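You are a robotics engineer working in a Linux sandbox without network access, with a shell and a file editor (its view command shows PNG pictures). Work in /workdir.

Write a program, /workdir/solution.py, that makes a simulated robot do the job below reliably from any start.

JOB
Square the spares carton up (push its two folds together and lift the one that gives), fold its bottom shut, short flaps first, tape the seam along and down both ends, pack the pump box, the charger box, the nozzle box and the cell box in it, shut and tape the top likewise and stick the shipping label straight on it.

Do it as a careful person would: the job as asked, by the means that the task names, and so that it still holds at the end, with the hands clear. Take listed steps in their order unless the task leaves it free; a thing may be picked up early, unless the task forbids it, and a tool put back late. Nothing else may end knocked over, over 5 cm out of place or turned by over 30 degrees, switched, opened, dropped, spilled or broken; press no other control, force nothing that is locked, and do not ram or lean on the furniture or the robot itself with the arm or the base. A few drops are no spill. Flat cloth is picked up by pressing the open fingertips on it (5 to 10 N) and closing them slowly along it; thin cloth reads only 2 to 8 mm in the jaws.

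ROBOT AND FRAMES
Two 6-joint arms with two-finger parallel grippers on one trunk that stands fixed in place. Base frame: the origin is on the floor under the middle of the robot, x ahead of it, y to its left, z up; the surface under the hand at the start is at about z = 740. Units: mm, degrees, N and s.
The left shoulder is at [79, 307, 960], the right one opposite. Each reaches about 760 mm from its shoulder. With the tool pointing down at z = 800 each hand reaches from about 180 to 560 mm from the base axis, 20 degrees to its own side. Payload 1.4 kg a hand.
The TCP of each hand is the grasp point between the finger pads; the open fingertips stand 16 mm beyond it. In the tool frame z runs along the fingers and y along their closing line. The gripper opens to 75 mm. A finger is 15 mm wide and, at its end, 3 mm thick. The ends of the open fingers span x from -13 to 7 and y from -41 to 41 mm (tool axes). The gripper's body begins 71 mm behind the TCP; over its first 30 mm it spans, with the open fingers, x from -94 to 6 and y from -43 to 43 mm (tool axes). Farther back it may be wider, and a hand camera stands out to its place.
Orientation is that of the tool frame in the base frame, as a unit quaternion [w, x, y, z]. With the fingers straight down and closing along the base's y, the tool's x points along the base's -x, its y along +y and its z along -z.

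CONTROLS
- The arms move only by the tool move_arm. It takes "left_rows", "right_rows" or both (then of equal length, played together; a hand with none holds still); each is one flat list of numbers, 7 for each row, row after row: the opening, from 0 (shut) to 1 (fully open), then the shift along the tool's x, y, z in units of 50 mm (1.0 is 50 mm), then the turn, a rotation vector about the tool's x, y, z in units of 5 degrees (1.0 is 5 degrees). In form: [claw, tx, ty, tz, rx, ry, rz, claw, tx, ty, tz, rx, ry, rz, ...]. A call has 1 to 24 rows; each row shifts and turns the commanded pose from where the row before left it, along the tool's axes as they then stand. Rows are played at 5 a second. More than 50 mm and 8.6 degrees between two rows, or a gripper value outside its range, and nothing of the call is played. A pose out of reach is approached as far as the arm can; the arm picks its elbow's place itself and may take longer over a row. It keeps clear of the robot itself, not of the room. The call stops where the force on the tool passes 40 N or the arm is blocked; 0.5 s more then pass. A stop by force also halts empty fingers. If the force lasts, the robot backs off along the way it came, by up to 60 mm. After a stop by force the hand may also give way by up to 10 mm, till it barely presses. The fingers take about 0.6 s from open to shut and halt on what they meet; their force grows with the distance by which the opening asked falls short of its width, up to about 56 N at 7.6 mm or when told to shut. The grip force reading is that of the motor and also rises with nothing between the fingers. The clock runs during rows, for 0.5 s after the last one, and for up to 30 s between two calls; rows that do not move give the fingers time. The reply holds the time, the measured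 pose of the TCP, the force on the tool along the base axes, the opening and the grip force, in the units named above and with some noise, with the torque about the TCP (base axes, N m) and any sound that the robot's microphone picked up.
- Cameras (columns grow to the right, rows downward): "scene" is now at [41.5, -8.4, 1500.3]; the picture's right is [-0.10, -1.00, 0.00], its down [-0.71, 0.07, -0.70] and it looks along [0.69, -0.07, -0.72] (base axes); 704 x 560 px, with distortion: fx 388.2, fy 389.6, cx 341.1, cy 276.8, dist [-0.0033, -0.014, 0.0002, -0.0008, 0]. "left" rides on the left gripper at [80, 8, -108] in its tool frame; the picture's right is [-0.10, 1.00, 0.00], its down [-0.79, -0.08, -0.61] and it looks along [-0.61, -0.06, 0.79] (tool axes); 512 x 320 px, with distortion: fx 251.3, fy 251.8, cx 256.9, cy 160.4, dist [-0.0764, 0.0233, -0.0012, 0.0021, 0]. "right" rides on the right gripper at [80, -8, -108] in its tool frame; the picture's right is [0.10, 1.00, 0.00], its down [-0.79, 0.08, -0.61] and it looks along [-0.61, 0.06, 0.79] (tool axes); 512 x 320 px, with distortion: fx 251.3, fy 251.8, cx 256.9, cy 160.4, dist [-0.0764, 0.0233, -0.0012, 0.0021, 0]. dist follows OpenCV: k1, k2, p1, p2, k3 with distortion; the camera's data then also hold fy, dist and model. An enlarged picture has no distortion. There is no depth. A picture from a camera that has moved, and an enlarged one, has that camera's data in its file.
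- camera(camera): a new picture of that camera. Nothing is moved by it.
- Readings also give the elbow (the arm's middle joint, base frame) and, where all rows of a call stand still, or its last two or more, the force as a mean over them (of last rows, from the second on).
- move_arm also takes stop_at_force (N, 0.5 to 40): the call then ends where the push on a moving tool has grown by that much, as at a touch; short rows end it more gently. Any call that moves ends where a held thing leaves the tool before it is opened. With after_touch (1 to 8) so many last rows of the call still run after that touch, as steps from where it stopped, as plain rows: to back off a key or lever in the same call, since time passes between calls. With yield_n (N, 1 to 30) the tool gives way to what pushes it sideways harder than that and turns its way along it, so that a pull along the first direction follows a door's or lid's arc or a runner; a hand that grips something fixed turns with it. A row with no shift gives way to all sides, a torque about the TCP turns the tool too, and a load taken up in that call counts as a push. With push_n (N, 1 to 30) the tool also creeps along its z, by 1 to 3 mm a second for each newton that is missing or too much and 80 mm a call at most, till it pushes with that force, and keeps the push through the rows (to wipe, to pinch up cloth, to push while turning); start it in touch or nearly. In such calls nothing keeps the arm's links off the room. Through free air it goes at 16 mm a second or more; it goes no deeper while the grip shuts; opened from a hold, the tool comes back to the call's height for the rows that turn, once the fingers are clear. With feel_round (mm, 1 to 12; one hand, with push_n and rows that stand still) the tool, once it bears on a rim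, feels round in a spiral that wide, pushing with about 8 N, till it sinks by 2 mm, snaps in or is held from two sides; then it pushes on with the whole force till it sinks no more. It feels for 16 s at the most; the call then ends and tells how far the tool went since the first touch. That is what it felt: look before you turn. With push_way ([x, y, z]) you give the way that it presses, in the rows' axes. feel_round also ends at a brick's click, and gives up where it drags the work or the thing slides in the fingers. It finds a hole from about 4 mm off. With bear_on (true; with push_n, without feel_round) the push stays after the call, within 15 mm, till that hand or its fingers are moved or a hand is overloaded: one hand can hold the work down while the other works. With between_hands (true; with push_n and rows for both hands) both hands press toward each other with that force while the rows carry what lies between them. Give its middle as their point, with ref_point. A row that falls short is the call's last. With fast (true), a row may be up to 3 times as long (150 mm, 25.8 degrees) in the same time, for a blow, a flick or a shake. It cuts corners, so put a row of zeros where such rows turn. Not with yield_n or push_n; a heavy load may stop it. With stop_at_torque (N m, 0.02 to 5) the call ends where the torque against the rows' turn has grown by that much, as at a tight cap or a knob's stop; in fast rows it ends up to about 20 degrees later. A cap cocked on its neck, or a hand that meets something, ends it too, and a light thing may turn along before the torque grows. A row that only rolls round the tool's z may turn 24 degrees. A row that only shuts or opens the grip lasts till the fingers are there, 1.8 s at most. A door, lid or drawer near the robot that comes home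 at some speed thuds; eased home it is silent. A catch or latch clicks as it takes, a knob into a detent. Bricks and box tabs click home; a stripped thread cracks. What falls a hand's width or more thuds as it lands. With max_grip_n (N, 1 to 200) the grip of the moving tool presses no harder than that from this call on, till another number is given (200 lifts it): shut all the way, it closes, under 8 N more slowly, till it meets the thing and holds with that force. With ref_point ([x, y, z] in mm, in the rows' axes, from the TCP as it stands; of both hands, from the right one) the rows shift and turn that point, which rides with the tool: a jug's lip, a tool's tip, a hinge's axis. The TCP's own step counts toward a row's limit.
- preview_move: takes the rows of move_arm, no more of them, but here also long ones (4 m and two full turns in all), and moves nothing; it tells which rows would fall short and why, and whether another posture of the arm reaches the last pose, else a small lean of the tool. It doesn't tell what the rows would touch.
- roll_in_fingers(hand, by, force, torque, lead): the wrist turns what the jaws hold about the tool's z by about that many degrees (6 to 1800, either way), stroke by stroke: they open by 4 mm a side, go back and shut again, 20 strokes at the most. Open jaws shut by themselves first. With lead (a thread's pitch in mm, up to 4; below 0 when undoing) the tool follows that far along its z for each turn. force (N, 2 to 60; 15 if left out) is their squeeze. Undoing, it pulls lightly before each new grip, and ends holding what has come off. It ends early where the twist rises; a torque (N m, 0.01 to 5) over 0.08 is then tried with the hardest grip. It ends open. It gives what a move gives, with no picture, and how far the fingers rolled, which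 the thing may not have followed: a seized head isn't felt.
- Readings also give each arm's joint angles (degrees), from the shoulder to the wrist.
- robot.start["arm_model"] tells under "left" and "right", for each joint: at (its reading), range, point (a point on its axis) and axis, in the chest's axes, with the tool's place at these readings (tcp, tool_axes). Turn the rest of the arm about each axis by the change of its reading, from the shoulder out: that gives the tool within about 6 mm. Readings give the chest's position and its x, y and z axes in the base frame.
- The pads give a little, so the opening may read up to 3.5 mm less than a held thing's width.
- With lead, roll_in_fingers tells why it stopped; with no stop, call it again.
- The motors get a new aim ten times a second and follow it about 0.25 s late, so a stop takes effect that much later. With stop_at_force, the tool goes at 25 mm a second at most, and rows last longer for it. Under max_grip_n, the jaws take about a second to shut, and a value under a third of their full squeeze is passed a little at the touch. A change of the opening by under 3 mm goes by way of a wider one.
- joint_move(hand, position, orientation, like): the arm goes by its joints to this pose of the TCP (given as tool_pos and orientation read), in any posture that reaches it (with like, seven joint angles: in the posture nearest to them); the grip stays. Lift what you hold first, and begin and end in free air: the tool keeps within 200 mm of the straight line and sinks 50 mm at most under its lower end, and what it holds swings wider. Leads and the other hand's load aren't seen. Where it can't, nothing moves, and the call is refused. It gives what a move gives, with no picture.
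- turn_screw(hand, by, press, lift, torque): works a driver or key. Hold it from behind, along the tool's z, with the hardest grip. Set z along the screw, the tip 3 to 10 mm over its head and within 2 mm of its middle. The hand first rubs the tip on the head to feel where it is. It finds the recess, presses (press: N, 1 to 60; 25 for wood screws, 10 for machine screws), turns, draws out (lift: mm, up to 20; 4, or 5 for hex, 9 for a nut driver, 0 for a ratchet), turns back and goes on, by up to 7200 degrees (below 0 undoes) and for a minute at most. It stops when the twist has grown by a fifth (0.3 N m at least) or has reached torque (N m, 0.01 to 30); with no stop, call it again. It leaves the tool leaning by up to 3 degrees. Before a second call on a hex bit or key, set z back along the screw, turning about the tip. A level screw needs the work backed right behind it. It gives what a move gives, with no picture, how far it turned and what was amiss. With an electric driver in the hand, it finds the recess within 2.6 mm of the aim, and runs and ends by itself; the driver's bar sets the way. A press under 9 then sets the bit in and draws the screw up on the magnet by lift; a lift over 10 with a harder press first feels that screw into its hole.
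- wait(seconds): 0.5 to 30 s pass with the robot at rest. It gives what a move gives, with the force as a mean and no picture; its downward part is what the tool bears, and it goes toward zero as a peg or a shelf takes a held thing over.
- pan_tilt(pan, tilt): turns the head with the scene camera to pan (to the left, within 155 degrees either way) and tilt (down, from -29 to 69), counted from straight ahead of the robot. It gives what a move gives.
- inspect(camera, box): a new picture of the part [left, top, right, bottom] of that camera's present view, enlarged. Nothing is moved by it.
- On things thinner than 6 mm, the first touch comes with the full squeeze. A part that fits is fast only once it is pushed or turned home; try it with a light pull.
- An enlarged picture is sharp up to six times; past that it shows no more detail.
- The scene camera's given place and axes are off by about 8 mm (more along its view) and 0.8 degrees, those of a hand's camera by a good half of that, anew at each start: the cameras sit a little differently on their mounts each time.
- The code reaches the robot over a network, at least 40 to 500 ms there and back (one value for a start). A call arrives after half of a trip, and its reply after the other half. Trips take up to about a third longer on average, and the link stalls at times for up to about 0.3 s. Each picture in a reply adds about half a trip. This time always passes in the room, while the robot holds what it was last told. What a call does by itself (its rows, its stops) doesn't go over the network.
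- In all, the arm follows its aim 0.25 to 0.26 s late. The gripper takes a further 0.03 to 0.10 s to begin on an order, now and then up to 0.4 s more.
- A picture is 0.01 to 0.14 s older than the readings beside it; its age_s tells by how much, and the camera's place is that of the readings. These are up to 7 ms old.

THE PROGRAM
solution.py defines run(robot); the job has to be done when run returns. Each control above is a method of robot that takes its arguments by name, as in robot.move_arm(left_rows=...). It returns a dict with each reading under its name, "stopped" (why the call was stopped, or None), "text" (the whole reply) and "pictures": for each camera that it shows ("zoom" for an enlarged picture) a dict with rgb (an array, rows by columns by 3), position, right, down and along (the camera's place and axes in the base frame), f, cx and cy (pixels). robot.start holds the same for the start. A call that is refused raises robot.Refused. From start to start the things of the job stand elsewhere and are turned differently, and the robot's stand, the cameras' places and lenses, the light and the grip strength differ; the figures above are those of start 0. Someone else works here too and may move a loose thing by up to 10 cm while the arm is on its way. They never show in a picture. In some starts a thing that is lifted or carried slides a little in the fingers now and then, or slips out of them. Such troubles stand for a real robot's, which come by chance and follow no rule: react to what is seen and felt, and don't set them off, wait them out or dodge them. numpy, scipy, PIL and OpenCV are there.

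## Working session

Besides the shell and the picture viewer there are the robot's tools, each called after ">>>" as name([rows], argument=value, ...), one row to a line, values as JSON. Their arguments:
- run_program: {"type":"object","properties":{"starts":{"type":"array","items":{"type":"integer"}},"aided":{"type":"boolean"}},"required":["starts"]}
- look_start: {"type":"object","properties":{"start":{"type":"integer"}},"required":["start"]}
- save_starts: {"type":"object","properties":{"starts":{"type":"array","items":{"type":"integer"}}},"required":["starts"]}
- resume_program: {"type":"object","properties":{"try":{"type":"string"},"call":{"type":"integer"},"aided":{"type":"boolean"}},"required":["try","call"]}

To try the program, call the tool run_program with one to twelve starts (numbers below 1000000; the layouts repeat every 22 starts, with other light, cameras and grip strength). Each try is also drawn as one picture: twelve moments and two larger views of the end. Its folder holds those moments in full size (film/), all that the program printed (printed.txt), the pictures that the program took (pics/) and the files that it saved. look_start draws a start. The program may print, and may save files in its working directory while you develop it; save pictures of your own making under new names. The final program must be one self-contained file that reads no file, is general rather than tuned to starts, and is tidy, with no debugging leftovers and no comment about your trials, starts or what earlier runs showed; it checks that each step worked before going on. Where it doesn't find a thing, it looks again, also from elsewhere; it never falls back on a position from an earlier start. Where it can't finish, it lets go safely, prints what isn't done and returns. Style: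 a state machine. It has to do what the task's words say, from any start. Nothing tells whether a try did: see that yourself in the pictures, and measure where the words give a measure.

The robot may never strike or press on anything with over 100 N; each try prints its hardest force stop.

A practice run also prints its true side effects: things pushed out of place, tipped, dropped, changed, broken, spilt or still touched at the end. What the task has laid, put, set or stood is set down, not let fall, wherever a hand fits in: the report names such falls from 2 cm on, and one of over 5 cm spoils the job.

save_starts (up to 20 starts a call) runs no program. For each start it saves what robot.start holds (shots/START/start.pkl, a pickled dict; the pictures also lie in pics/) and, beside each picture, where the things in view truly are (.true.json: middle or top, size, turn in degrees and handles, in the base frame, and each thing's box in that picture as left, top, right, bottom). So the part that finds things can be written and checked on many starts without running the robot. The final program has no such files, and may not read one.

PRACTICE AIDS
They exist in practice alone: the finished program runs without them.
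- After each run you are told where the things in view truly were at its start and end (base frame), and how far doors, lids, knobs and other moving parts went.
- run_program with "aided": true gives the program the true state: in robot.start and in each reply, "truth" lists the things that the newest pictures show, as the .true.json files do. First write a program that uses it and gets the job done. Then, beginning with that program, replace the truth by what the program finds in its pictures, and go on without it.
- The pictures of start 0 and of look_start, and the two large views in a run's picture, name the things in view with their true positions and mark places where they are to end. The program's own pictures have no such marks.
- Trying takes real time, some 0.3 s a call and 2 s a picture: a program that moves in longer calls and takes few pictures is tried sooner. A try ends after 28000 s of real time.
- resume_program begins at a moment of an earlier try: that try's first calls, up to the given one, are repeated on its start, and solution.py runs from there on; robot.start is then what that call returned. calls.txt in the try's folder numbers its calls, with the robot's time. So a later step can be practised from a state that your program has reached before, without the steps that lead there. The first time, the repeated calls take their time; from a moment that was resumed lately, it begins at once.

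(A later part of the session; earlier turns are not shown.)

```bash
cd /workdir; sed -n 547,1020p src/6_job.py
```

```text
    def plan_carry(self, start, end, rolls, ends):
        """Holds the carton by its end walls and moves it from start to end, rolling it about its length.

        start and end are (middle, yaw); ends tells how far it reaches below and above its middle at roll 0.
        The left hand's open fingertips turn it; the right hand's shut ones are the pivot.
        """
        count = 2 + int(max(abs(rolls[1] - rolls[0]) / 15, abs(end[1] - start[1]) / 12))
        poses = [(start[0], start[1], rolls[0])]
        for share in np.linspace(0, 1, count):
            roll = rolls[0] + (rolls[1] - rolls[0]) * share
            c, s = cos_sin(roll)
            middle = start[0] + (end[0] - start[0]) * share
            middle[2] = TABLE_Z + max(ends[0] * c, -ends[1] * c) + (HALF_WIDTH + CARD / 2) * abs(s) + 20
            poses.append((middle, start[1] + (end[1] - start[1]) * share, roll))
        poses.append((end[0] - UP * 3, end[1], rolls[1]))
        spins = [across + off for across in (90, 270) for off in range(-45, 46, 15)]
        spin, tilt = np.array(list(itertools.product(spins, range(-40, 41, 8)))).T
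        room, touches, choices = self.room(), {self.left: [], self.right: []}, []
        for middle, yaw, roll in poses:
            axes = yawed(yaw) @ turn(LEFT, roll)
            hull = Block(middle + axes[:, 2] * (ends[1] - ends[0]) / 2, axes,
                         vec(HALF_WIDTH, HALF_LENGTH, sum(ends) / 2) + CARD / 2)
            for arm, opening in ((self.left, 72.0), (self.right, 0.0)):
                into = -axes[:, 1] * arm.side
                touches[arm].append(Touch(middle - into * hull.half[1], into, into * 6.5 + UP * 0.6, room + [hull],
                                          opening, how=GRIPPING))
            choices.append(axes @ turn(LEFT, spin) @ turn(UP, tilt) @ tool_axes(-LEFT, UP))
        return self.pair("carry", touches[self.left], touches[self.right], choices, swivel=(8, 24))

    def carry(self, plans, result):
        self.engage(plans)
        for k in range(len(plans[self.left].free)):
            self.play(plans, "carry", [k], pace=10.0)
            if not 215 < self.body.span() < 285:
                raise Trouble("the carton is not between the hands")
        self.carton = result
        self.body.move({arm: plan.free[-1] for arm, plan in plans.items()}, pace=8.0)
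        self.let_go({arm: result.along * arm.side for arm in plans})
        self.park()

    def stand(self):
        """Rolls the lying carton's near end up."""
        tube = self.look_at("carton")
        if not tube.shut:
            self.done("square the carton up")
            self.spot = self.work_spot()
        result = Carton(*self.spot, CARRY_YAW, not tube.shut)
        self.carry(self.plan_carry((tube.middle(), tube.yaw), (result.centre, result.yaw), (-90, 0),
                                    (HALF_HEIGHT + FLAP * result.stilts, HALF_HEIGHT + FLAP)), result)
        return self.pack if tube.shut else self.fold_short

    def lay_down(self):
        """Rolls the taped bottom away from the robot, which is half of turning the carton over."""
        carton = self.look_at("carton")
        if abs(carton.yaw - CARRY_YAW) > 8:
            self.swivel_carton(CARRY_YAW)
            return self.lay_down
        result = Tube(*self.spot, CARRY_YAW, 90, shut=True)
        self.carry(self.plan_carry((carton.centre, carton.yaw), (result.middle(), result.yaw), (0, 90),
                                    (HALF_HEIGHT + FLAP, HALF_HEIGHT)), result)
        return self.square

    def fold_pair(self, sides, up, moment, angles):
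        """Folds two facing flaps inward together, so that their pushes cancel."""
        carton, room = self.carton, self.room()
        sides = dict(zip(self.body.arms, sides))

        def plan(aside):
            touches = {arm: [] for arm in sides}
            for share in np.linspace(0, 1, 7):
                bent = carton.folded(**{side: carton.flaps[side] + (angles - carton.flaps[side]) * share
                                        for side in sides.values()})
                for arm, side in sides.items():
                    point, into = bent.on_flap(side, up, aside)
                    force = into * moment / up * 1000 * min(1, 0.15 + share * 3)
                    touches[arm].append(Touch(point, into, force, room + bent.blocks()))
            return self.pair("fold", touches[self.left], touches[self.right]), aside

        plans, _ = roomiest(plan, zip((0, 30, -30)))
        self.engage(plans)
        done = self.press_along(plans)
        if done == 6:
            self.body.wait(5)
        self.body.move({arm: plan.free[done // 2:done + 1][::-1] for arm, plan in plans.items()}, pace=10.0)
        self.carton = carton.folded(**{side: max(carton.flaps[side], angles * done / 10) for side in sides.values()})
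        self.let_go({arm: -plan.touches[done // 2].into for arm, plan in plans.items()})
        self.park()
        return done == 6

    def press_along(self, plans):
        """Plays touches, pushing harder where a fingertip lags; tells the last touch that was tried."""
        extra = dict.fromkeys(plans, 0.0)
        for k in range(1, len(plans[self.left].free)):
            for _ in range(4):
                aims = {}
                for arm, plan in plans.items():
                    touch = plan.touches[k]
                    give = arm.give(plan.free[k], touch.point, touch.force + touch.into * extra[arm])
                    aims[arm] = plan.free[k] + give * min(1, (WRIST_GIVE - 1) / abs(give[3]))
                self.body.move(aims, pace=8.0)
                self.trace("fold", k, *extra.values())
                lags = {arm: (arm.tip(plan.free[k]) - arm.tip()) @ plan.touches[k].into for arm, plan in plans.items()}
                extra = {arm: np.clip(extra[arm] + lag / 5, -3, 6) for arm, lag in lags.items()}
                if max(lags.values()) < 6:
                    break
            if max(lags.values()) > 15:
                break
        return k

    def fold_short(self):
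        carton = self.look_at("carton", SHORT_FLAPS)
        if min(carton.flaps[side] for side in SHORT_FLAPS) < 45:
            self.fold_pair(SHORT_FLAPS, 60, 0.22, 110)
            return self.fold_short
        return self.crease_short

    def crease_short(self):
        """Pinches a short flap against its wall, far past shut, so that it springs back to shut."""
        carton = self.look_at("carton", SHORT_FLAPS)
        springy = [(arm, side) for arm, side in zip(self.body.arms, SHORT_FLAPS) if carton.flaps[side] < 82]
        if not springy:
            return self.fold_long
        arm, side = springy[0]
        middle, out, half = carton.hinge(side)
        choices = []
        for lean, forward, sign in itertools.product((15, 20, 25, 30), range(-60, 61, 10), (1, -1)):
            c, s = cos_sin(lean)
            closing = -out * c + UP * s
            choices.append(tool_axes(turn(closing, forward) @ (-out * s - UP * c), closing * sign))
        first = min(carton.flaps[side], 85)
        stages = [(first, 58, 75), ((first + 107) / 2, 58, 70), (107, 55, 62), (125, 51, 50), (137, 47, 40),
                  (152, 42, 24)]
        best = None
        for aside, sign in itertools.product((0, 25, 45), (1, -1)):
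            touches = []
            for angle, up, opening in stages:
                bent = carton.folded(**{side: angle})
                blocks = self.room() + [block for block, name in zip(bent.blocks(), list(SIDES) * 2) if name != side]
                touches.append(Touch(bent.on_flap(side, up, aside)[0], -UP, -UP * 3, blocks, opening, sign, ANYHOW))
            plan = arm.plan(touches, np.array(choices[sign < 0::2]), swivel=0)
            if best is None or plan.cost + aside / 200 < best[0]:
                best = plan.cost + aside / 200, plan
        plan = best[1]
        self.what = "crease"
        self.engage({arm: plan})
        self.play({arm: plan}, "crease", pace=6.0)
        self.body.wait(6)
        for k in (3, 1):
            arm.opening = plan.touches[k].opening
            self.body.move({arm: plan.free[k]}, pace=8.0)
        self.carton = carton.folded(**{side: 90})
        self.body.move({arm: arm.shifted(arm.told, -arm.pose(plan.free[0])[1][:, 2] * 50)})
        self.park(arm)
        return self.crease_short

    def fold_long(self):
        """Turns the carton to where both hands have room for taping, and folds the long flaps."""
        carton = self.look_at("carton", LONG_FLAPS)
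        if self.plan_taping(carton)[0] > 2:
            yaws = np.arange(22, 44, 2.5)
            costs = [min(self.plan_taping(carton.moved(*self.swivel_goal(), yaw))[0], 50) for yaw in yaws]
            best = yaws[1 + np.convolve(costs, (1, 2, 1), "valid").argmin()]
            if abs(best - carton.yaw) > 3:
                self.swivel_carton(best)
                return self.fold_long
        if min(carton.flaps[side] for side in LONG_FLAPS) < 38:
            if self.fold_pair(LONG_FLAPS, 64, 0.52, 84):
                return self.fold_long
            print("a long flap catches on a short one")
            self.look_at("carton", LONG_FLAPS)
            self.swivel_carton(CARRY_YAW)
            self.carton = self.carton.folded(**dict.fromkeys(SHORT_FLAPS, 66))
            return self.crease_short
        self.done("fold the bottom shut" if carton.stilts else "fold the top shut")
        return self.fetch_gun

    def swivel_goal(self):
        """As near its spot as the carton gets by being pushed lengthwise."""
        centre, along = self.carton.centre[:2], self.carton.along[:2]
        return centre + along * np.clip((self.spot - centre) @ along, -50, 50)

    def swivel_carton(self, yaw):
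        """Turns the carton on the table by pushing its end walls near opposite corners."""
        carton, room, touches = self.carton, self.room(), {self.left: [], self.right: []}
        shift, yaw = self.swivel_goal() - carton.centre[:2], yaw + math.copysign(3, yaw - carton.yaw)
        for share in np.linspace(0, 1, 4):
            moved = carton.moved(*(carton.centre[:2] + shift * share), carton.yaw + (yaw - carton.yaw) * share)
            for arm in touches:
                into = -moved.along * arm.side
                point = moved.centre - into * (HALF_LENGTH + CARD / 2) + UP * 22
                point -= moved.across * arm.side * math.copysign(52, yaw - carton.yaw)
                touches[arm].append(Touch(point, into, into * 0.3, room + moved.blocks()))
        plans = self.pair("swivel", touches[self.left], touches[self.right])
        self.engage(plans)
        self.play(plans, "swivel")
        self.carton = moved
        self.let_go({arm: moved.along * arm.side for arm in plans})
        self.park()

    # ---- taking things up and putting them down

    def grip_cost(self, arm, name, thing, grip):
        """How tight it is to take or lay a thing there (or at each of many places) with that grip."""
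        q = arm.joints(*grip.tool_pose(thing.centre, thing.axes))
        both = np.array([q, arm.shifted(q, UP * 50)])
        return arm.cost(both, both, self.room(name) + self.carton.blocks(), opening=grip.width + 26).max(0)

    def take(self, arm, name, grip):
        thing = self.lying[name]
        q = arm.joints(*grip.tool_pose(thing.centre, thing.axes))
        arm.opening = arm.width = grip.width + 26
        self.approach(arm, arm.shifted(q, UP * 50))
        self.body.trim(arm, q)
        self.close_on(arm, Held(name, grip, thing))
        del self.lying[name]
        if name == "gun":
            self.gun_home = self.gun_home or thing
        self.rest[arm] = arm.shifted(q, UP * 25)
        self.body.move({arm: arm.bearing(self.rest[arm])}, pace=8.0)

    def close_on(self, arm, held):
        opening = arm.opening
        self.body.grip(arm, 0.0, 200 if held.name == "gun" else 35)
        self.trace("grip", held.name, arm.width)
        if not -4.5 < arm.width - held.grip.width < 3:
            self.body.grip(arm, opening)
            raise Trouble(f"the {held.name} is not between the fingers")
        self.held[arm], arm.load = held, held.grip.load

    def forget(self, arm):
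        self.rest[arm], arm.load = PARKED, NO_LOAD
        return self.held.pop(arm)

    def release(self, arm, play):
        self.body.grip(arm, self.forget(arm).grip.width + play)

    def lay(self, arm, place, check=True):
        """Sets what a hand holds down on the table."""
        name, grip, _ = self.held[arm]
        q = arm.joints(*grip.tool_pose(place.centre, place.axes))
        (self.approach if check else self.travel)(arm, arm.shifted(q, UP * 25))
        self.trace("load", name)
        self.body.move({arm: [arm.bearing(q), arm.shifted(q, -UP * 3)]}, pace=5.0)
        self.release(arm, 26)
        self.lying[name] = place
        self.body.move({arm: arm.shifted(q, UP * 50)})

    # ---- packing

    def pack(self):
        """Puts the next box into the carton; the left hand brings it nearer first if need be."""
        name = next((name for name in BOX_SIZES if name not in self.packed), None)
        if name is None:
            self.done("pack the boxes")
            return self.fold_short
        self.look_at("carton")
        box, grips = self.look_at(name), self.packing_grips(name)
        grip = min(grips, key=lambda grip: self.grip_cost(self.right, name, box, grip))
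        if self.grip_cost(self.right, name, box, grip) > 2:
            self.bring_nearer(name, grips)
            return self.pack
        self.take(self.right, name, grip)
        way = self.way_in(grip, self.lane(name))
        self.approach(self.right, way[0])
        self.set_in(name, way, self.go_in(way))
        return {"pump": self.centre_pump, "charger": self.make_room}.get(name, self.pack)

    def bring_nearer(self, name, grips):
        """Lays a box where the right hand can take it, or else takes away the one that lies there."""
        if self.ferry(name, lambda places: np.min([self.grip_cost(self.right, name, places, grip) for grip in grips], 0)):
            return
        others = [other for other in self.lying if other not in (name, "gun") and self.may_move(other)]
        if not others:
            raise Trouble(f"no way to bring the {name} box nearer")
        nearest = min(others, key=lambda other: np.linalg.norm(self.lying[other].centre - self.right.base))
        raise InTheWay(nearest, vec(*self.right.base[:2], TABLE_Z, 520)[None])

    def packing_grips(self, name):
        return [box_grip(BOX_SIZES[name] / 2, 0, side, 14 if name in ("nozzle", "cell") else 20) for side in (1, -1)]

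    def lane(self, name):
        across, height = LANES[name]
        x, y, _ = self.carton.centre + self.carton.across * across
        return box_block(name, x, y, self.carton.yaw + 90, TABLE_Z + 2 * CARD + height)

    def leaning(self, place):
        """A box's place in the carton, tipped on its near edge as the leaning hand holds it there."""
        across = (place.centre - self.carton.centre) @ self.carton.across
        lean = math.degrees(math.atan2(across - WRIST_LANE, HAND[0]))
        return Block(place.centre + UP * place.half[1] * abs(cos_sin(lean)[1]),
                     turn(self.carton.along, -lean) @ place.axes, place.half)

    def way_in(self, grip, place):
        """The roomiest way down between the flaps to a box's place, which may be reached either way round."""
        arm, carton, place, options = self.right, self.carton, self.leaning(place), []
        blocks = self.room() + carton.blocks()
        outward = np.cross(place.centre - arm.base, UP)
        highest = carton.top[2] + FLAP + 45 - place.centre[2]
        heights = np.append(np.linspace(highest, 48, 6), (28, 10, 0))
        inward = -carton.across * ((place.centre - carton.centre) @ carton.across)
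        centres = place.centre + heights[:, None] * UP + np.interp(heights, (48, 80), (0, 0.5))[:, None] * inward
        for end_for_end, lean in itertools.product((0, 180), (0, 12, 24)):
            axes = turn(outward, np.interp(heights, (highest / 2, highest), (0, lean))) @ place.axes
            way = arm.joints(*grip.tool_pose(centres, axes @ yawed(end_for_end)))
            cost = arm.cost(way[:-1], way[:-1], blocks, opening=grip.width).max()
            options.append((cost + lean / 100 + abs(way[-1, 5]) / 100, way))
        cost, way = min(options, key=lambda option: option[0])
        self.note("in", {arm: Plan(way, way, (), cost)})
        if cost > ROOMY:
            raise Trouble("no way into the carton")
        return way

    def go_in(self, way):
        """Goes down to where the hand is still clear of the packed boxes; tells how it has to be aimed off there."""
        self.body.move({self.right: self.right.bearing(way[:-4])}, pace=12.0, settle=0)
        return self.body.trim(self.right, way[-4])

    def go_down(self, way, offset):
        """Goes the rest of the way in, and makes sure that nothing held the hand up."""
        arm = self.right
        self.body.move({arm: arm.bearing(arm.shifted(way[-3:-1], offset))}, pace=6.0)
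        miss = arm.pose(way[-2])[0] - arm.pose()[0]
        self.trace("down", str(offset), str(miss))
        if miss[2] > -6:
            self.body.move({arm: arm.shifted(arm.told, miss.clip(-4, 4) * (1, 1, 0))}, pace=6.0, settle=1)
            self.body.move({arm: arm.shifted(arm.told, UP * (min(miss[2], 3) - 12))}, pace=5.0)
        self.trace("down", str(arm.pose()[0] - arm.pose(way[-1])[0]))
        if arm.pose()[0][2] > arm.pose(way[-1])[0][2] + 7:
            self.come_out(way)
            raise Trouble("something is in the way inside the carton")

    def come_out(self, way):
        arm = self.right
        self.body.move({arm: arm.shifted(arm.told, UP * 28)}, pace=7.0, settle=0)
        self.body.move({arm: arm.bearing(way[-4::-1])}, pace=12.0, settle=0)

    def set_in(self, name, way, offset):
        self.go_down(way, offset)
        self.trace("set", name)
        self.release(self.right, 10 if name == "nozzle" else 16)
        self.packed[name] = self.lane(name)
        self.come_out(way)
        self.park(self.right)

    def centre_pump(self):
        """The pump box, the longest, must lie midway, out of the sweep of both short flaps."""
        arm, carton = self.right, self.look_at("carton")
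        grip = self.packing_grips("pump")[0]
        pump, goal = self.eyes.packed_box("pump", self.packed["pump"], carton), self.lane("pump")
        if pump is None:
            raise Trouble("the pump box is not to be seen in the carton")
        self.packed["pump"] = pump
        across, along, _ = (pump.centre - goal.centre) @ carton.axes
        twist = wrap(heading(pump.axes[:, 0]) - heading(goal.axes[:, 0]), 180)
        self.trace("pump", across, along, twist)
        patience = 0.5 * self.visits["centre_pump"]
        if abs(along) < 2 + patience and abs(twist) < 4 + patience and abs(across) < 7 + patience:
            return self.make_room
        way = self.way_in(grip, pump._replace(centre=pump.centre - carton.along * along / 2))
        arm.opening = arm.width = grip.width + 24
        self.travel(arm, way[0])
        offset = self.go_in(way)
        self.go_down(way, offset)
        self.close_on(arm, Held("pump", grip, pump))
        place, axes = arm.pose()
        shift = (goal.centre - pump.centre) * (1, 1, 0)
        way[-4:] = arm.joints(place + shift + vec(48, 28, 10, 0)[:, None] * UP, yawed(-twist) @ axes)
        self.body.move({arm: arm.bearing(arm.shifted(arm.read, offset + UP * 20))}, pace=6.0, settle=0)
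        self.set_in("pump", way, self.body.trim(arm, way[-3]))
        return self.centre_pump

    def make_room(self):
        """The fingers go down beside the box packed last and open, which pushes it to the nearer wall."""
        arm, carton = self.right, self.look_at("carton")
        name = list(self.packed)[-1]
        lane, width = LANES[name][0], BOX_SIZES[name][1]
        outward = carton.across * np.sign(lane)
        beside = self.lane(name)._replace(centre=self.lane(name).centre - outward * (width / 2 + 13))
        way = self.way_in(self.packing_grips(name)[0], beside)
        arm.opening = arm.width = 0.0
        self.travel(arm, way[0])
        self.go_down(way, self.go_in(way))
        place, axes = arm.pose(arm.told)
        stroke = HALF_WIDTH - 45 - width - (beside.centre - carton.centre) @ outward
        for share in np.linspace(0, 1, 9)[1:]:
            arm.opening = 66 * share
            swing = turn(np.cross(outward, UP), math.degrees(stroke * share / HAND[0]))
            self.body.move({arm: arm.joints(place + outward * stroke * share, swing @ axes)}, settle=1)
        arm.opening = 40.0
        self.body.move({arm: arm.told})
        self.trace("set", name)
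        self.come_out(way)
        self.park(arm)
        return self.pack

    def make_way(self, name, balls):
        """Lays a thing where it is clear of some balls and of the carton."""
        self.visits["moving the " + name] += 1
        if name == "gun":
            self.move_gun(self.gun_rest(balls))
            return

        standing = Carton(*(self.work_spot(name) if self.spot is None else self.spot), CARRY_YAW, True)

        def crowding(places):
            gaps = np.minimum(gaps_to_balls(box_balls(places), balls), gaps_to_blocks(box_balls(places), self.carton.blocks()))
            left_of_it = places.centre[:, 1] - standing.centre[1] - HALF_LENGTH
            return 2 * np.exp(-gaps.min(-1).clip(-40) / 40) + np.exp((70 - left_of_it).clip(max=80) / 30)

        self.ferry(name, crowding)

    def free_room(self, name, places):
        """How far a box would lie from other things and from the table's edges, at each of some places."""
        balls, (near, far) = box_balls(places), self.table
        inside = np.minimum(balls[..., :2] - near, far + (40, 0) - balls[..., :2]).min(-1) - balls[..., 3]
        return np.minimum(gaps_to_blocks(balls, self.room(name)[1:] + self.carton.blocks()), inside).min(-1)

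    def ferry(self, name, wish):
        """The left hand lays a box elsewhere on the table; wish tells the cost of places. False if there is none."""
        arm, (near, far) = self.left, self.table
        if arm in self.held:
            box, taking = self.held[arm].origin, [(0.0, self.held[arm].grip)]
        else:
            box = self.lying[name]
            taking = sorted(((self.grip_cost(arm, name, box, grip) + abs(grip.axes[0, 2]) / 3, grip)
                             for grip in leaning_grips(box)), key=lambda option: option[0])
        if taking[0][0] > 2.5 and self.visits["dragging the " + name] < 3:
            self.drag(name)
            return True
        x, y, yaw = np.array(list(itertools.product(np.arange(near[0] + 35, far[0] + 20, 20),
                                                    np.arange(far[1] - 35, far[1] - 480, -20), range(0, 360, 30)))).T
        places = Block(np.column_stack([x, y, 0 * x + box.centre[2]]), yawed(yaw), box.half)
        gaps = self.free_room(name, places)
        places, gaps = some_of(places, gaps >= min(8, gaps.max())), gaps[gaps >= min(8, gaps.max())]
        costs = np.exp((5 - gaps) / 12) + wish(places)
        places, costs = some_of(places, np.argsort(costs)[:800]), np.sort(costs)[:800]
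        costs = np.array([cost + costs + self.grip_cost(arm, name, places, grip) for cost, grip in taking[:5]])
        which, where = np.unravel_index(costs.argmin(), costs.shape)
        grip, place = taking[which][1], some_of(places, where)
        self.note("ferry", {arm: Plan([arm.joints(*grip.tool_pose(b.centre, b.axes)) for b in (box, place)], 0, (), costs.min())})
        if costs.min() > ROOMY:
            return False
        if arm not in self.held:
            self.take(arm, name, grip)
        self.lay(arm, place)
        self.park(arm)
        return True

    def drag(self, name):
        """Presses a fingertip on a box that can't be gripped where it lies, and draws it to where it can."""
        self.visits["dragging the " + name] += 1
        box = self.lying[name]
        shifts = np.vstack([CIRCLE * far for far in (30, 55, 80, 105, 130)])
        gaps = np.min([self.free_room(name, box._replace(centre=box.centre + shifts * share))
                       for share in (0.25, 0.5, 0.75, 1)], 0)
        goals = box._replace(centre=box.centre + shifts)
        costs = np.min([self.grip_cost(self.left, name, goals, grip) for grip in leaning_grips(box)], 0)
        shift = shifts[np.argmin(costs + np.exp(np.minimum(-gaps / 6, 3)) + np.linalg.norm(shifts, axis=1) / 200)]
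        top, blocks = box.centre + UP * box.half[2], self.room(name) + self.carton.blocks()
        touches = [Touch(top + shift * share, -UP, unit(shift) * 2 * (share > 0) - UP * 4, blocks, how=GRIPPING)
                   for share in np.linspace(0, 1, 4)]
        plans, arm = roomiest(lambda arm: ({arm: arm.plan(touches)}, arm), zip(self.body.arms))
        self.what = "drag"
        self.engage(plans, but=name)
        self.play(plans, "drag")
        self.lying[name] = box._replace(centre=box.centre + shift)
        self.let_go({arm: UP})
        self.park(arm)
        self.look_at(name)

    # ---- the tape gun

    def gun_cost(self, gun, grip):
```

```bash
cd /workdir; sed -n 1020,1240p src/6_job.py; cat dev/hooks.py; cat dev/x_pop.py
```

```text
    def gun_cost(self, gun, grip):
        return self.grip_cost(self.right, "gun", gun, grip)

    def gun_rest(self, avoid=None):
        """A place near its own, clear of some balls, where the hand can take the gun either way round."""
        home, room, options = self.gun_home or self.lying["gun"], self.room("gun")[1:] + self.carton.blocks(), []
        if avoid is None:
            avoid = vec(*self.carton.middle()[:2], TABLE_Z, 200)[None]
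        roll = home.centre + home.axes @ ROLL
        for dx, dy, yaw in itertools.product(range(-120, 21, 20), range(-20, 81, 25), range(30, 101, 10)):
            gun = Gun(*(roll + vec(dx, dy, 0) - yawed(yaw) @ ROLL)[:2], yaw)
            balls = placed(GUN_BALLS, gun.centre, gun.axes)
            gap = min(gaps_to_blocks(balls, room).min(), gaps_to_balls(balls, avoid).min())
            cost = self.gun_cost(gun, TAPING_GRIP) + math.exp(min(10, (15 - gap) / 15))
            options.append((cost + abs(yaw - home.yaw) / 400 - dx / 1000, gun))
        return min(options, key=lambda option: option[0])[1]

    def move_gun(self, goal):
        """Lifts the gun a little and lays it elsewhere."""
        if self.right not in self.held:
            gun = self.lying["gun"]
            self.take(self.right, "gun", min(CARRYING_GRIPS, key=lambda grip: self.gun_cost(gun, grip)
                                             + self.gun_cost(goal, grip)))
        self.lay(self.right, goal)
        self.park()

    def fetch_gun(self):
        """Takes the gun with the hand's camera toward the roll; it is turned first if the wrist can't do that."""
        if self.right in self.held:
            return self.tape
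        if self.gun_cost(self.look_at("gun"), TAPING_GRIP) < 1.5:
            self.take(self.right, "gun", TAPING_GRIP)
            return self.tape
        self.move_gun(self.gun_rest())
        return self.fetch_gun

    def tape(self):
        """The left hand holds the flaps shut while the roller goes up one end, along the seam and down the other."""
        left, right, body = self.left, self.right, self.body
        if right not in self.held:
            return self.fetch_gun
        self.park(left)
        carton = self.look_at("carton", LONG_FLAPS)
        _, steps = self.plan_taping(carton)
        self.travel(right, Roller(body, carton).path(IN_SIGHT)[0][0])
        grip = self.eyes.grip_on_gun(right)
        self.trace("gun", grip)
        self.what = "hold"
        self.engage({left: steps["hold"]})
        self.play({left: steps["hold"]}, "hold")
        carton = self.carton = self.eyes.carton(carton.folded(far=90, near=90))
        if left.tip()[2] > carton.top[2] + 14:
            raise Trouble("the long flaps are not held shut")
        roller = Roller(body, carton, grip)
        self.travel(right, roller.path(AT_THE_START)[0][0])
        roller.go(AT_THE_START * 2)
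        if not roller.go(UP_THE_END):
            raise Trouble("the tape has not taken hold")
        roller.go(ON_TO_THE_TOP)
        left.opening = FULL_OPENING
        self.let_go({left: UP})
        self.engage({left: steps["anchor"]})
        self.play({left: steps["anchor"]}, "anchor")
        roller.go(ALONG_THE_TOP)
        roller.go(OVER_THE_END + DOWN_THE_END + CUTTING + OFF_THE_END)
        self.let_go({left: UP})
        return self.put_gun_down

    def put_gun_down(self):
        self.park(self.left)
        if self.right in self.held:
            self.move_gun(self.gun_rest())
        return self.check_tape

    def check_tape(self):
        """A seam that is not taped from end to end and down the end in sight gets another strip."""
        carton = self.look_at("carton", LONG_FLAPS)
        if not self.eyes.taped(carton):
            print("the seam is not taped all along")
            return self.fold_long
        self.carton = carton.folded(**dict.fromkeys(SIDES, 90))
        self.done("tape the bottom" if carton.stilts else "tape the top")
        return self.lay_down if carton.stilts else self.put_gun_back

    def put_gun_back(self):
        gun, home = self.look_at("gun"), self.gun_home
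        if np.linalg.norm(gun.centre - home.centre) < 25 and abs(wrap(gun.yaw - home.yaw)) < 12:
            return self.fetch_label
        self.move_gun(home)
        return self.put_gun_back

    def plan_taping(self, carton):
        """The cost of taping a carton that stands so, and the left hand's plans for it."""
        shut = carton.folded(**dict.fromkeys(SIDES, 90))
        room, held, self.right.load = self.room("gun"), self.right.load, TAPING_GRIP.load
        cost, swept = 0.0, {}
        for name, stations in (("hold", IN_SIGHT + AT_THE_START + UP_THE_END + ON_TO_THE_TOP),
                               ("anchor", ALONG_THE_TOP + OVER_THE_END + DOWN_THE_END + CUTTING)):
            free, pressing = Roller(self.body, carton).path(stations)
            cost += self.right.cost(free, pressing, room, opening=22).max()
            swept[name] = thinned(self.right.balls(free, 22)[0])
        self.right.load = held
        blocks = room + shut.blocks()
        hold = [Touch(carton.top + carton.along * 75 + UP * up, -UP, -(UP + carton.along / 6) * force, blocks, opening)
                for up, force, opening in ((60, 0, 75), (30, 7, 72), (0, 16, 62))]
        leans = itertools.product(range(-56, 57, 7), (-1, 1))
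        choices = np.array([tool_axes(turn(carton.across, lean) @ -UP, carton.across * sign) for lean, sign in leans])
        steps = {"hold": self.left.plan(hold, choices, [swept["hold"]] * 3, swivel=0)}
        for along, across in ((72, 54), (80, 66)):
            point = carton.top + carton.along * along + carton.across * across
            anchor = [Touch(point, -UP, carton.along * 2 - UP * 17, blocks)]
            plan = self.left.plan(anchor, None, [swept["anchor"]])
            if "anchor" not in steps or plan.cost + 0.3 < steps["anchor"].cost:
                steps["anchor"] = plan
        return cost + total_cost(steps), steps

    # ---- the label

    def fetch_label(self):
        """Pinches the end of the label that stands out from the feeder, and draws the label off."""
        arm, room = self.left, self.room() + self.carton.blocks()
        label = self.label = self.eyes.label(self.label)
        inward = label.axes[:, 0]
        tip = label.centre - inward * (LABEL_SIZE[0] / 2 - PINCH)
        options = []
        for pitch, side in itertools.product((6, 12, 18), (1, -1)):
            axes = tool_axes(turn(label.axes[:, 1], pitch) @ inward, UP * side)
            way = arm.joints(tip - axes @ FINGERTIP - inward * vec(45, 25, 0)[:, None], axes)
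            options.append((arm.cost(way, way, room, opening=24).max() + abs(pitch - 12) / 50, way))
        cost, way = min(options, key=lambda option: option[0])
        self.note("label", {arm: Plan(way, way, (), cost)})
        if cost > ROOMY:
            raise Trouble("the label is out of reach")
        arm.opening = arm.width = 24.0
        self.travel(arm, way[0])
        self.body.trim(arm, way[1])
        self.body.trim(arm, way[2])
        self.body.grip(arm, 0.0, 20)
        self.body.move({arm: [arm.shifted(way[2], (UP * 0.3 - inward) * far) for far in (10, 40, 100)]}, pace=5.0)
        self.body.move({arm: arm.shifted(arm.told, UP * 70)})
        self.rest[arm] = arm.told
        if self.eyes.still_there(label):
            self.rest[arm] = PARKED
            raise Trouble("the label has stayed on the feeder")
        return self.stick_label

    def stick_label(self):
        """Lays the label on from its free end; the right hand holds that down while the left one draws off."""
        left, right, body = self.left, self.right, self.body
        carton = self.look_at("carton")
        forward, free, blocks = -carton.along, LABEL_SIZE[0] - PINCH, self.room() + carton.blocks()
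        heights = vec(95, 70, 62, 54, 45, 35, 25, 16, 10)
        slack = np.minimum(24, free - np.sqrt(free ** 2 - heights ** 2))
        axes = tool_axes(turn(np.cross(UP, forward), 24) @ forward, UP * np.sign(left.pose()[1][2, 1]))

        def plan(aside):
            tip = carton.top + carton.across * aside - forward * (LABEL_SIZE[0] / 2 - PINCH)
            way = left.joints(tip + heights[:, None] * UP + slack[:, None] * forward - axes @ FINGERTIP, axes)
            hold = [Touch(tip + forward * 70, -UP, -UP * 7, blocks)]
            return {left: Plan(way, way, (), left.cost(way[:-2], way[:-2], blocks).max()),
                    right: right.plan(hold, None, [thinned(left.balls(way[-1])[0])])}, way

        plans, way = roomiest(plan, zip((LABEL_ASIDE, -LABEL_ASIDE)))
        self.note("stick", plans)
        del plans[left]
        left.load = Load(string_of_balls(FINGERTIP, FINGERTIP + vec(0, -np.sign(axes[2, 1]) * 35, 70), 3, 30), 0, 0 * UP)
        self.travel(left, way[0])
        left.load = NO_LOAD
        body.move({left: left.shifted(way[1:], body.trim(left, way[0]))}, pace=4.0)
        self.engage(plans)
        self.play(plans, "label")
        self.rest[left] = PARKED
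        body.grip(left, 8.0)
        body.move({left: left.shifted(left.told, -forward * 45)}, pace=4.0)
        self.let_go({left: UP, right: UP})
        self.park()
        return self.press_label

    def press_label(self):
        """Dabs the label down from end to end with the open fingertips."""
        arm, carton = self.right, self.look_at("carton")
        label = self.eyes.stuck_label(carton)
        blocks = self.room() + carton.blocks()
        touches = [Touch(label.centre + label.axes[:, 0] * along, -UP, -UP * 8, blocks, 40.0)
                   for along in np.linspace(-49, 49, 8)]
        leans = itertools.product(range(-30, 31, 10), (-1, 1))
        choices = np.array([tool_axes(turn(carton.across, lean) @ -UP, carton.across * sign) for lean, sign in leans])
        plan = arm.plan(touches, choices, swivel=10)
        self.what = "dab"
        self.engage({arm: plan})
        for free, pressing in zip(plan.free, plan.pressing):
            above = arm.shifted(free, UP * 9)
            self.body.move({arm: [above, pressing]}, pace=8.0, settle=3)
            self.trace("dab")
            self.body.move({arm: above}, pace=10.0, settle=1)
        self.let_go({arm: UP})
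        self.park()
        return self.check_label

    def check_label(self):
        carton = self.look_at("carton")
        skew = wrap(heading(self.eyes.stuck_label(carton).axes[:, 0]) - heading(carton.along), 180)
        print("The job is done." if abs(skew) < 5 else f"Not done: the label is {abs(skew):.0f} degrees askew.")

    def trace(self, *words):
        pass


def total_cost(plans):
    return sum(plan.cost for plan in plans.values())


def roomiest(plan, variants):
    """Plans variants until one is roomy, else takes the best; plan gives the hands' plans first."""
    tried = []
    for variant in variants:
        tried.append(plan(*variant))
        if total_cost(tried[-1][0]) < 1:
            break
    return min(tried, key=lambda result: total_cost(result[0]))
# ================= DEV HOOKS
import pickle, time, builtins
LOG=[]
def print(*a,**k):
    if not LOG: LOG.append(open('log.txt','w'))
    builtins.print(*a,**k,file=LOG[0],flush=True)
    t=' '.join(map(str,a))
    if len(a)==1 and not k and t[:1] not in ' +-T' and '(' not in t[:4] or t.startswith(('The ','Not done')): builtins.print(int(NOW[0]),t[:70])
NOW=[0]
np.set_printoptions(precision=1,suppress=True,linewidth=190)
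class Proxy:
    def __init__(s,r): s.r=r;s.start=r.start;s.Refused=r.Refused;s.truth={};s.t=r.start.get('t',0);s.n=0;s.last=r.start;s.eat(r.start)
    def eat(s,x):
        s.t=NOW[0]=x.get('t',s.t);s.last=x
        if 'truth' in x:
            T=x['truth'];T=T['things'] if isinstance(T,dict) else T
            s.fresh=set()
            for t in T: s.truth[t['name']]=dict(t,at=s.t)
        if x.get('stopped'): print('  !! stop',s.t,x['stopped'][:75],x.get('left_contact_force'),x.get('right_contact_force'))
        for l in x.get('text','').split('\n'):
            if 'out of reach' in l: print('  !!',l[:200])
        return x
    def __getattr__(s,k):
        f=getattr(s.r,k)
        def g(**kw): s.n+=1;return s.eat(f(**kw))
        return g
def dump(o,seen):
    if isinstance(o,(Proxy,)): return ('@proxy',)
    if isinstance(o,View): return None
    if o is NO_LOAD: return ('@noload',)
    if o is TAPING_GRIP: return ('@tg',)
    if isinstance(o,Grip) and o in CARRYING_GRIPS: return ('@cg',CARRYING_GRIPS.index(o))
    if isinstance(o,Arm) and id(o) in seen: return ('@arm',o.name)
    if isinstance(o,Body) and id(o) in seen: return ('@body',)
    if isinstance(o,tuple) and hasattr(o,'_fields'): return ('@nt',type(o).__name__,[dump(v,seen) for v in o])
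    if isinstance(o,Counter): return o
    if isinstance(o,dict): return ('@dict',[(dump(k,seen),dump(v,seen)) for k,v in o.items()])
    if isinstance(o,(list,tuple)): return ('@'+type(o).__name__,[dump(v,seen) for v in o])
    if type(o).__module__==Job.__module__ and hasattr(o,'__dict__'):
        seen.add(id(o));return ('@obj',type(o).__name__,{k:dump(v,seen) for k,v in o.__dict__.items()})
    return o
def undump(o,job,proxy):
    if not(isinstance(o,tuple) and o and isinstance(o[0],str) and o[0][0]=='@'): return o
    u=lambda v:undump(v,job,proxy);k=o[0]
    if k=='@proxy': return proxy
    if k=='@noload': return NO_LOAD
    if k=='@tg': return TAPING_GRIP
    if k=='@cg': return CARRYING_GRIPS[o[1]]
    if k=='@arm': return getattr(job.body,o[1])
    if k=='@body': return job.body
    if k=='@nt': return globals()[o[1]](*map(u,o[2]))
    if k=='@dict': return {u(a):u(b) for a,b in o[1]}
    if k=='@list': return [u(v) for v in o[1]]
    if k=='@tuple': return tuple(u(v) for v in o[1])
    C=globals()[o[1]]
    x={'Job':job,'DevJob':job,'Body':job.body,'Eyes':job.eyes,'DevEyes':job.eyes}.get(o[1]) or (getattr(job.body,o[2]['name']) if o[1]=='Arm' else C.__new__(C))
    for a,b in o[2].items(): setattr(x,a,u(b))
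    return x
def tval(P,n):
    t=P.truth.get(n);return t
def true_carton(P,guess):
    t={k[14:]:v for k,v in P.truth.items() if k.startswith('spares carton') and 'centre' in v};c=lambda n:vec(*t[n]['centre'])
    if isinstance(guess,Tube):
        w=max((k for k in t if k.endswith('wall')),key=lambda k:t[k]['at']);ang=t[w]['now'] if 'back' not in w else 180-t[w]['now']
        if guess.shut:
            f=t[''];yaw=guess.yaw+wrap(f['yaw']+90-guess.yaw,90);return Tube(*c('')[:2],yaw,90,True)
        if '' in t: return Tube(*c('')[:2],t['']['yaw']+90,ang)
        k=Tube(0,0,heading(c('left top flap')-c('left bottom flap')),ang)
        return Tube(*(c('back wall')-k.slope()*2*HALF_WIDTH)[:2],k.yaw,ang)
    up='top' if not guess.stilts else 'bottom';new=max(v['at'] for v in t.values())
    if t['']['at']<new-0.01: print('   (front wall is old)')
    yaw=guess.yaw+wrap(t['']['yaw']+90-guess.yaw,180);ex=yawed(yaw)[:,0];m=1 if (c('')-guess.centre)@ex<0 else -1
    C=c('')+ex*m*HALF_WIDTH;names={'left':'left','right':'right','front':'near' if m>0 else 'far','back':'far' if m>0 else 'near'}
    fl=dict(guess.flaps)
    for k,n in names.items():
        if f'{k} {up} flap' in t: fl[n]=t[f'{k} {up} flap']['now']
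    return Carton(*C[:2],yaw,guess.stilts,fl)
def cstr(c):
    if isinstance(c,Tube): return 'tube %s yaw %.1f ang %.1f'%(c.foot[:2],c.yaw,c.angle)
    return 'carton %s yaw %.1f '%(c.centre[:2],c.yaw)+' '.join('%s %.0f'%(k[0],v) for k,v in c.flaps.items())
def brief(P):
    t={k[14:]:v for k,v in P.truth.items() if k.startswith('spares carton') and 'centre' in v}
    if not t: return ''
    new=max(v['at'] for v in t.values());t={k:v for k,v in t.items() if v['at']==new}
    s=' '.join('%s=%g'%(''.join(w[0] for w in k.split()),v['now']) for k,v in sorted(t.items()) if 'now' in v and abs(v['now'])>2.5 and k not in('back wall','right wall'))
    f=t.get('');return (('%s y%g t%g '%(f['centre'],f['yaw'],f['tilt'])) if f else '')+s+(' (old)' if new<P.t-0.01 else '')
def cs(c): return np.r_[c.foot[:2],c.yaw,c.angle] if isinstance(c,Tube) else np.r_[c.centre[:2],c.yaw,list(c.flaps.values())]
class DevEyes(Eyes):
    def tr(s,n):
        P=s.body.robot;t=P.truth.get(n);return t if t and t['at']>=P.t-0.01 else None
    def err(s,n,c,yaw,dy=0,per=180):
        t=s.tr(n);return '%s(%.0f %.0f %.0f%s)'%(n[:3],*(c[:2]-vec(*t['centre'][:2])),wrap(yaw-t['yaw']-dy,per),' TILT%g'%t['tilt'] if t.get('tilt') else '') if t else '%s[%.0f %.0f %.0f]'%(n[:3],*c[:2],yaw)
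    def view(s,*a,**k):
        v=Eyes.view(s,*a,**k);s.dev_view=v;return v
    def table(s):
        r=Eyes.table(s);print('  table',vec(*r[0]),r[1].ravel(),end=' ');return r
    def label(s,g): l=Eyes.label(s,g);print(s.err('shipping label',l.centre,heading(l.axes[:,0]),90,360),end=' ');return l
    def stuck_label(s,c):
        l=Eyes.stuck_label(s,c);print('  label',(l.centre-c.top)@c.axes,'%.1f'%wrap(heading(l.axes[:,0])-c.yaw-90,180),s.err('shipping label',l.centre,heading(l.axes[:,0]),90));return l
    def gun(s,g): r=Eyes.gun(s,g);print(s.err('red tape gun',r.centre,r.yaw,0,360),end=' ');return r
    def box(s,n,g,but=()): r=Eyes.box(s,n,g,but);print(s.err(n+' box',r.centre,heading(r.axes[:,0])),end='\n' if n=='cell' else ' ');return r
    def packed_box(s,n,g,c):
        r=Eyes.packed_box(s,n,g,c);print('  packed',r and s.err(n+' box',r.centre,heading(r.axes[:,0])));return r
    def told(s,g,c):
        try: e='err %s'%(cs(c)-cs(true_carton(s.body.robot,g or c))).round().astype(int)
        except Exception: e=''
        print('  see',cstr(c),e,end='\n' if g else ' ')
        if LOOKS: pickle.dump((dump(g,set()),dump(c,set()),dict(s.body.robot.truth),s.mount,s.tone,s.body.robot.last['pictures']['zoom'],s.dev_view.clear.astype(np.uint8)),open('see_%06.1f.pkl'%s.body.robot.t,'wb'))
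        return c
    def carton(s,g,loose=()): return s.told(g,Eyes.carton(s,g,loose))
    def tube(s,g): return s.told(g,Eyes.tube(s,g))
    def sight(s,arm,on_table=False):
        p=arm.tip();ok=Eyes.sight(s,arm,on_table);d=np.linalg.norm(arm.tip()-p);print(('T' if on_table else '+') if ok else '-',end='%.1f'%d if d>.5 else '');return ok
    def taped(s,c):
        r=Eyes.taped(s,c);v=s.dev_view;print('  tape',np.array([v.share(v.coloured('tape'),[p]) for p in c.seam_patches()]));return r
    def missing(s,things):
        r=Eyes.missing(s,things)
        if r: print('  missing',r)
        return r
    def calibrate(s):
        m=Eyes.calibrate(s);print(' cal %d'%m,s.mount,*(['%s %s %s'%(a.base-Arm(a.name).base,rotation_vector(a.tilt)[:2],a.offsets) for a in s.body.arms] if s.sightings[-1][-1] else []));return m
class Halt(Exception): pass
class DevJob(Job):
    def come_clear(s):
        s.troubles=getattr(s,'troubles',0)+1
        if s.troubles>RECOVER: raise Halt()
        Job.come_clear(s)
    def note(s,what,plans):
        print('  plan',what,' '.join('%s %.2f (%d,%d)-(%d,%d)'%(a.name[0],p.cost,*[v for R in(a.pose(p.free[0])[1],a.pose(p.free[-1])[1]) for v in(heading(R[:,2]),-math.degrees(math.asin(R[2,2]*.99999)))]) for a,p in plans.items()))
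    def trace(s,*w):
        if w[0]=='gun':
            A=s.right;o,G=TAPING_GRIP.thing_pose(*A.pose());c,R=w[1].thing_pose(*A.pose());t=s.eyes.tr('red tape gun');ax=s.carton.axes
            print('  gun seen-model roller',(c+R@ROLLER-o-G@ROLLER)@ax,'rot',rotation_vector(R@G.T)@ax,'true-seen',t and (t['centre']-c)@ax)
            return
        if w[0]=='pop' and (VERBOSE is True or 'pop' in VERBOSE):
            print('   ',*['%.1f'%x if isinstance(x,float) else x for x in w],*['%s tip%s F%s lag %.0f/%.0f/%.0f'%(a.name[0],a.tip(),a.push(a.tip()),np.linalg.norm(a.pose(a.told)[0]-a.pose()[0]),np.linalg.norm(rotation_vector(a.pose(a.told)[1].T@a.pose()[1])),np.abs(a.told-a.read).max()) for a in s.body.arms],brief(s.body.robot));return
        if w[0] in('grip','set','load') and w[1]!='gun' and (VERBOSE is True or w[0] in VERBOSE):
            A=[a for a in s.body.arms if np.abs(a.told-PARKED).max()>8][-1];t=s.body.robot.truth.get(w[1]+' box');p,R=A.pose()
            if t: print('   ',*w,'tcp',p,'box-in-tool',(vec(*t['centre'])-p)@R,'dyaw %.1f'%wrap(t['yaw']-heading(R[:,0]),180),'tilt',t.get('tilt'),'F',A.push(p),'' if t['at']==s.body.robot.t else 'old')
            return
        if VERBOSE is True or w[0] in VERBOSE: print('   ',*['%.1f'%x if isinstance(x,float) else x for x in w],*['%s%s'%(a.name[0],a.push(a.tip())) for a in s.body.arms if np.abs(a.told-PARKED).max()>8],brief(s.body.robot))
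def roll_trace(s,st):
    A=s.arm;o,G=s.grip.thing_pose(*A.pose());ro=o+G@ROLLER;c=s.carton;r=lambda v:' '.join('%.0f'%x for x in v)
    print('    roll',r(st),'|',r((ro-c.top)@c.axes),'| F',A.push(ro)@c.axes,'sh',r(s.shift),'| ao',r(s.aim_off),s.body.robot.last.get('heard') or '',brief(s.body.robot)[:26])
Roller.trace=roll_trace
def patch(job):
    if CALFROM:
        d=pickle.load(open(CALFROM,'rb'));job.eyes.sightings=[(getattr(job.body,s[0]),*s[1:]) for s in d];job.eyes.calibrate()
    if job.eyes.table_top is None: job.eyes.table_top=job.table
    job.eyes.head=None;job.eyes.turn_head(HEAD)
def run(robot):
    P=Proxy(robot);job=DevJob(P)
    job.eyes=DevEyes(job.body)
    state=job.start;saves=[]
    if RESUME:
        saves=[x for x in pickle.load(open(f'/workdir/runs/{RESUME}/states.pkl','rb')) if x[0]<=P.t+0.05]
        t,name,d,truth=saves.pop();undump(d,job,P);P.truth=truth|P.truth;state=getattr(job,STATE or name);job.body.take(robot.start);patch(job);print('resume',t,P.t,name)
    n=0;count={}
    try:
        while state and state.__name__!=UNTIL:
            saves.append((P.t,state.__name__,dump(job,set()),dict(P.truth)));pickle.dump(saves,open('states.pkl','wb'))
            count[state.__name__]=count.get(state.__name__,0)+1
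            if count[state.__name__]>MAXREP+8*(state.__name__=='pack'): print('too many '+state.__name__);break
            print('==',state.__name__,int(P.t),end=' ' if VERBOSE==() else '\n')
            state=job.step(state)
    except Halt: print('HALT')
    except Exception: import traceback;print('CRASH',1);builtins.print(traceback.format_exc()[-600:])
    saves.append((P.t,state.__name__ if state else 'end',dump(job,set()),dict(P.truth)));pickle.dump(saves,open('states.pkl','wb'))
def attempt(self,hardest,left_up=0.,until=12,lleans=(22,28,33),rleans=(22,28,33),asides=(0,-18,18,-36,36),down=9,pace=16.,right_up=0.):
    tube = self.look_at('carton')
    if tube.angle>7: print('OPENED');raise Halt()
    inward = {self.left: -tube.along, self.right: tube.along}
    room = self.room()[1:] + [TABLE._replace(centre=TABLE.centre - UP * 2)]
    def touches(angle, squeeze, aside):
        fold = tube.foot + tube.along * (HALF_LENGTH - 1) + tube.ahead * aside - UP+UP*left_up
        lifted = tube.bent(angle).on_wall(-1, 168)[0] + tube.ahead * aside + UP * (1+right_up)
        line = unit(fold - lifted)
        hold = -tube.along * squeeze * (line @ tube.along) - UP * np.clip(squeeze * 0.6 - 1, 0, down)
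        return {self.left: Touch(fold, -tube.along, hold, room, how=ANYHOW), self.right: Touch(lifted, tube.along, line * squeeze, room, how=ANYHOW)}
    def plan_at(aside):
        plans = {}
        for arm, way in inward.items():
            leans = itertools.product(lleans if arm is self.left else rleans, range(-10, 46, 5), (1, -1))
            choices = [tool_axes(turn(tube.along, -forward) @ (way * math.tan(math.radians(lean)) - UP), tube.along * sign) for lean, forward, sign in leans]
            first = touches(0, 22, aside)[arm]
            run_up = first._replace(point=first.point - way * 24)
            plans[arm] = arm.plan([run_up, first, touches(60, 3, aside)[arm]], np.array(choices), swivel=0)
        return total_cost(plans) + abs(aside) / 100, aside, plans
    _, aside, plans = min(map(plan_at, asides), key=lambda option: option[0])
    self.note("pop %g"%aside, plans)
    def posture(angle, squeeze):
        return {arm: arm.touching(touch._replace(point=touch.point + UP * level[arm]), arm.pose(plans[arm].free[0])[1])[1] for arm, touch in touches(angle, squeeze, aside).items()}
    level = dict.fromkeys(plans, 0.0)
    beside = {arm: arm.shifted(q, -inward[arm] * 24) for arm, q in posture(0.0, 0.0).items()}
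    for arm, q in beside.items():
        arm.opening = 0.0
        self.travel(arm, arm.shifted(q, UP * 40))
    level = self.feel_table(beside)
    self.body.move(posture(0.0, 0.0), pace=5.0, settle=0)
    for squeeze in (3.0, 6.0, 9.0, 12.0):
        self.body.move(posture(0.0, squeeze), pace=8.0, jolts=0)
    self.trace("pop", 0, squeeze)
    for h in hardest:
        lift = [posture(angle, np.interp(angle, (until, until+18), (h, 12))) for angle in range(0, until+19, 6)]
        self.body.move({arm: [step[arm] for step in lift] for arm in plans}, pace=pace, jolts=0)
        self.trace("pop", until+18, h)
        if self.body.robot.truth['spares carton left wall']['now']>10: print('POPPED %g'%h);raise Halt()
        self.body.move(posture(0.,12.),pace=10.,jolts=0)
        self.trace("pop", 0, 12)
    self.body.move(posture(0, 0.0), pace=10.0)
    self.body.move({arm: arm.shifted(arm.told, UP * 25 - inward[arm] * 35) for arm in plans}, pace=10.0)
    self.park()
def exp(s):
    for kw in VARS:
        print('Var '+str(kw)[:60]);attempt(s,**kw)
    raise Halt()
DevJob.exp=exp
```

```bash
cd /workdir; sed -n 1,25p dev/t60.py; tail -12 runs/085_start3/log.txt | cut -c1-200; tail -12 runs/085_start5/log.txt | cut -c1-200; cat dev/build.py
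```

```text
exec(open('/workdir/dev/t37.py').read().split("\nif __name__")[0])
from PIL import Image
import json
def loadjob(run,k=-1):
    sv=pickle.load(open(f'/workdir/runs/{run}/states.pkl','rb'))
    t,name,d,truth=sv[k] if isinstance(k,int) else [x for x in sv if x[1]==k[0]][k[1]]
    P=Proxy(Dummy());job=DevJob(P);job.eyes=DevEyes(job.body);undump(d,job,P);P.truth=truth;return job
def pic(f,job):
    p=json.load(open(f[:-4]+'.json'));p['rgb']=np.array(Image.open(f).convert('RGB'));return View(p,job.eyes.mount,job.eyes.tone),p['rgb'].copy()
if __name__=='__main__':
    job=loadjob('080_start103',('pack',1));v,im=pic('/workdir/runs/082_start103/pics/653_zoom.png',job)
    im=cv2.resize(im,None,fx=2,fy=2);im=(255*(im/255.)**.6).astype(np.uint8)
    R=job.right;q=vec(21.6,39,98.7,36.7,89.4,-69.4);place,axes,pts,lines=R.chain(q)
    P=lambda p:tuple((v.pixels(p)*2).astype(int).tolist())
    ax=lines[4]*np.sign(lines[4][0]);print(pts[4],ax,lines[3])
    for d in range(-40,101,20):
        ring=pts[4]+ax*d+28*np.array([turn(ax,a)@lines[3] for a in range(0,360,15)])
        cv2.polylines(im,[(v.pixels(ring)*2).astype(np.int32)],True,(255,255,0) if d else (255,0,0),1);cv2.putText(im,str(d),P(pts[4]+ax*d),0,.5,(0,255,0))
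    for s in job.carton.sheets(): cv2.polylines(im,[(v.pixels(s)*2).astype(np.int32)],True,(0,255,255),1)
    cv2.circle(im,P(pts[3]),6,(255,0,0),-1)
    cv2.imwrite('/tmp/m.png',im[:800,100:1100,::-1])
shi(-15 -6 -1)   plan label l 18.91 (0,17)-(0,17)
fetch_label: the label is out of reach
== fetch_label 2349
shi(-15 -6 -1)   plan label l 18.91 (0,17)-(0,17)
fetch_label: the label is out of reach
== fetch_label 2349
shi(-15 -6 -1)   plan label l 18.91 (0,17)-(0,17)
fetch_label: the label is out of reach
== fetch_label 2349
shi(-15 -6 -1)   plan label l 18.91 (0,17)-(0,17)
fetch_label: the label is out of reach
HALT
    load gun r[-1.   0.3 -0.6] [520.0, -96.0, 792.0] y-50 t90 bbf=90 btf=90.1 rtf=91.6
== put_gun_back 2101
red[673 -541 1] == fetch_label 2101
shi(-31 -793 -2)   plan label l 1000000.00 (0,11)-(0,11)
fetch_label: the label is out of reach
== fetch_label 2101
shi(-31 -789 -3)   plan label l 1000000.00 (0,11)-(0,11)
fetch_label: the label is out of reach
== fetch_label 2101
shi(-31 -791 -3)   plan label l 1000000.00 (-1,11)-(-1,11)
fetch_label: the label is out of reach
HALT
#!/usr/bin/env python3
"""build.py [final] [KEY=value ...]; at=RUN:state[:k] prints the call to resume from"""
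import sys,glob,pickle,py_compile,os
src=''.join(open(f).read() for f in sorted(glob.glob('/workdir/src/[0-9]*.py')))
if 'final' in sys.argv:
    open('/workdir/solution.py','w').write(src.rstrip()+'\n')
else:
    o=dict(LOOKS='True',CALFROM='None',RESUME='None',STATE='None',UNTIL='None',VERBOSE='()',MAXREP='9',RECOVER='2');extra=''
    for a in sys.argv[1:]:
        k,v=a.split('=',1)
        if k=='at':
            run,st,*n=v.split(':');run=os.path.basename(glob.glob('/workdir/runs/'+run+'*')[0])
            t=[x[0] for x in pickle.load(open(f'/workdir/runs/{run}/states.pkl','rb')) if x[1]==st][int(n[0]) if n else 0]
            c=[l.split() for l in open(f'/workdir/runs/{run}/calls.txt')];c=[x for x in c if x and x[0].isdigit() and float(x[1])<=t+0.051]
            print('resume',run,'call',c[-1][0],c[-1][1],t);o['RESUME']=repr(run)
        elif k=='x': extra+=open('/workdir/dev/'+v).read()
        elif k in('STATE','UNTIL','CALFROM'): o[k]=repr(v)
        elif k=='VERBOSE': o[k]='True' if v=='1' else repr(tuple(v.split(',')))
        else: o[k]=v
    open('/workdir/solution.py','w').write(src+''.join(f'{k}={v}\n' for k,v in o.items())+open('/workdir/dev/hooks.py').read()+extra)
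py_compile.compile('/workdir/solution.py',doraise=True)
```

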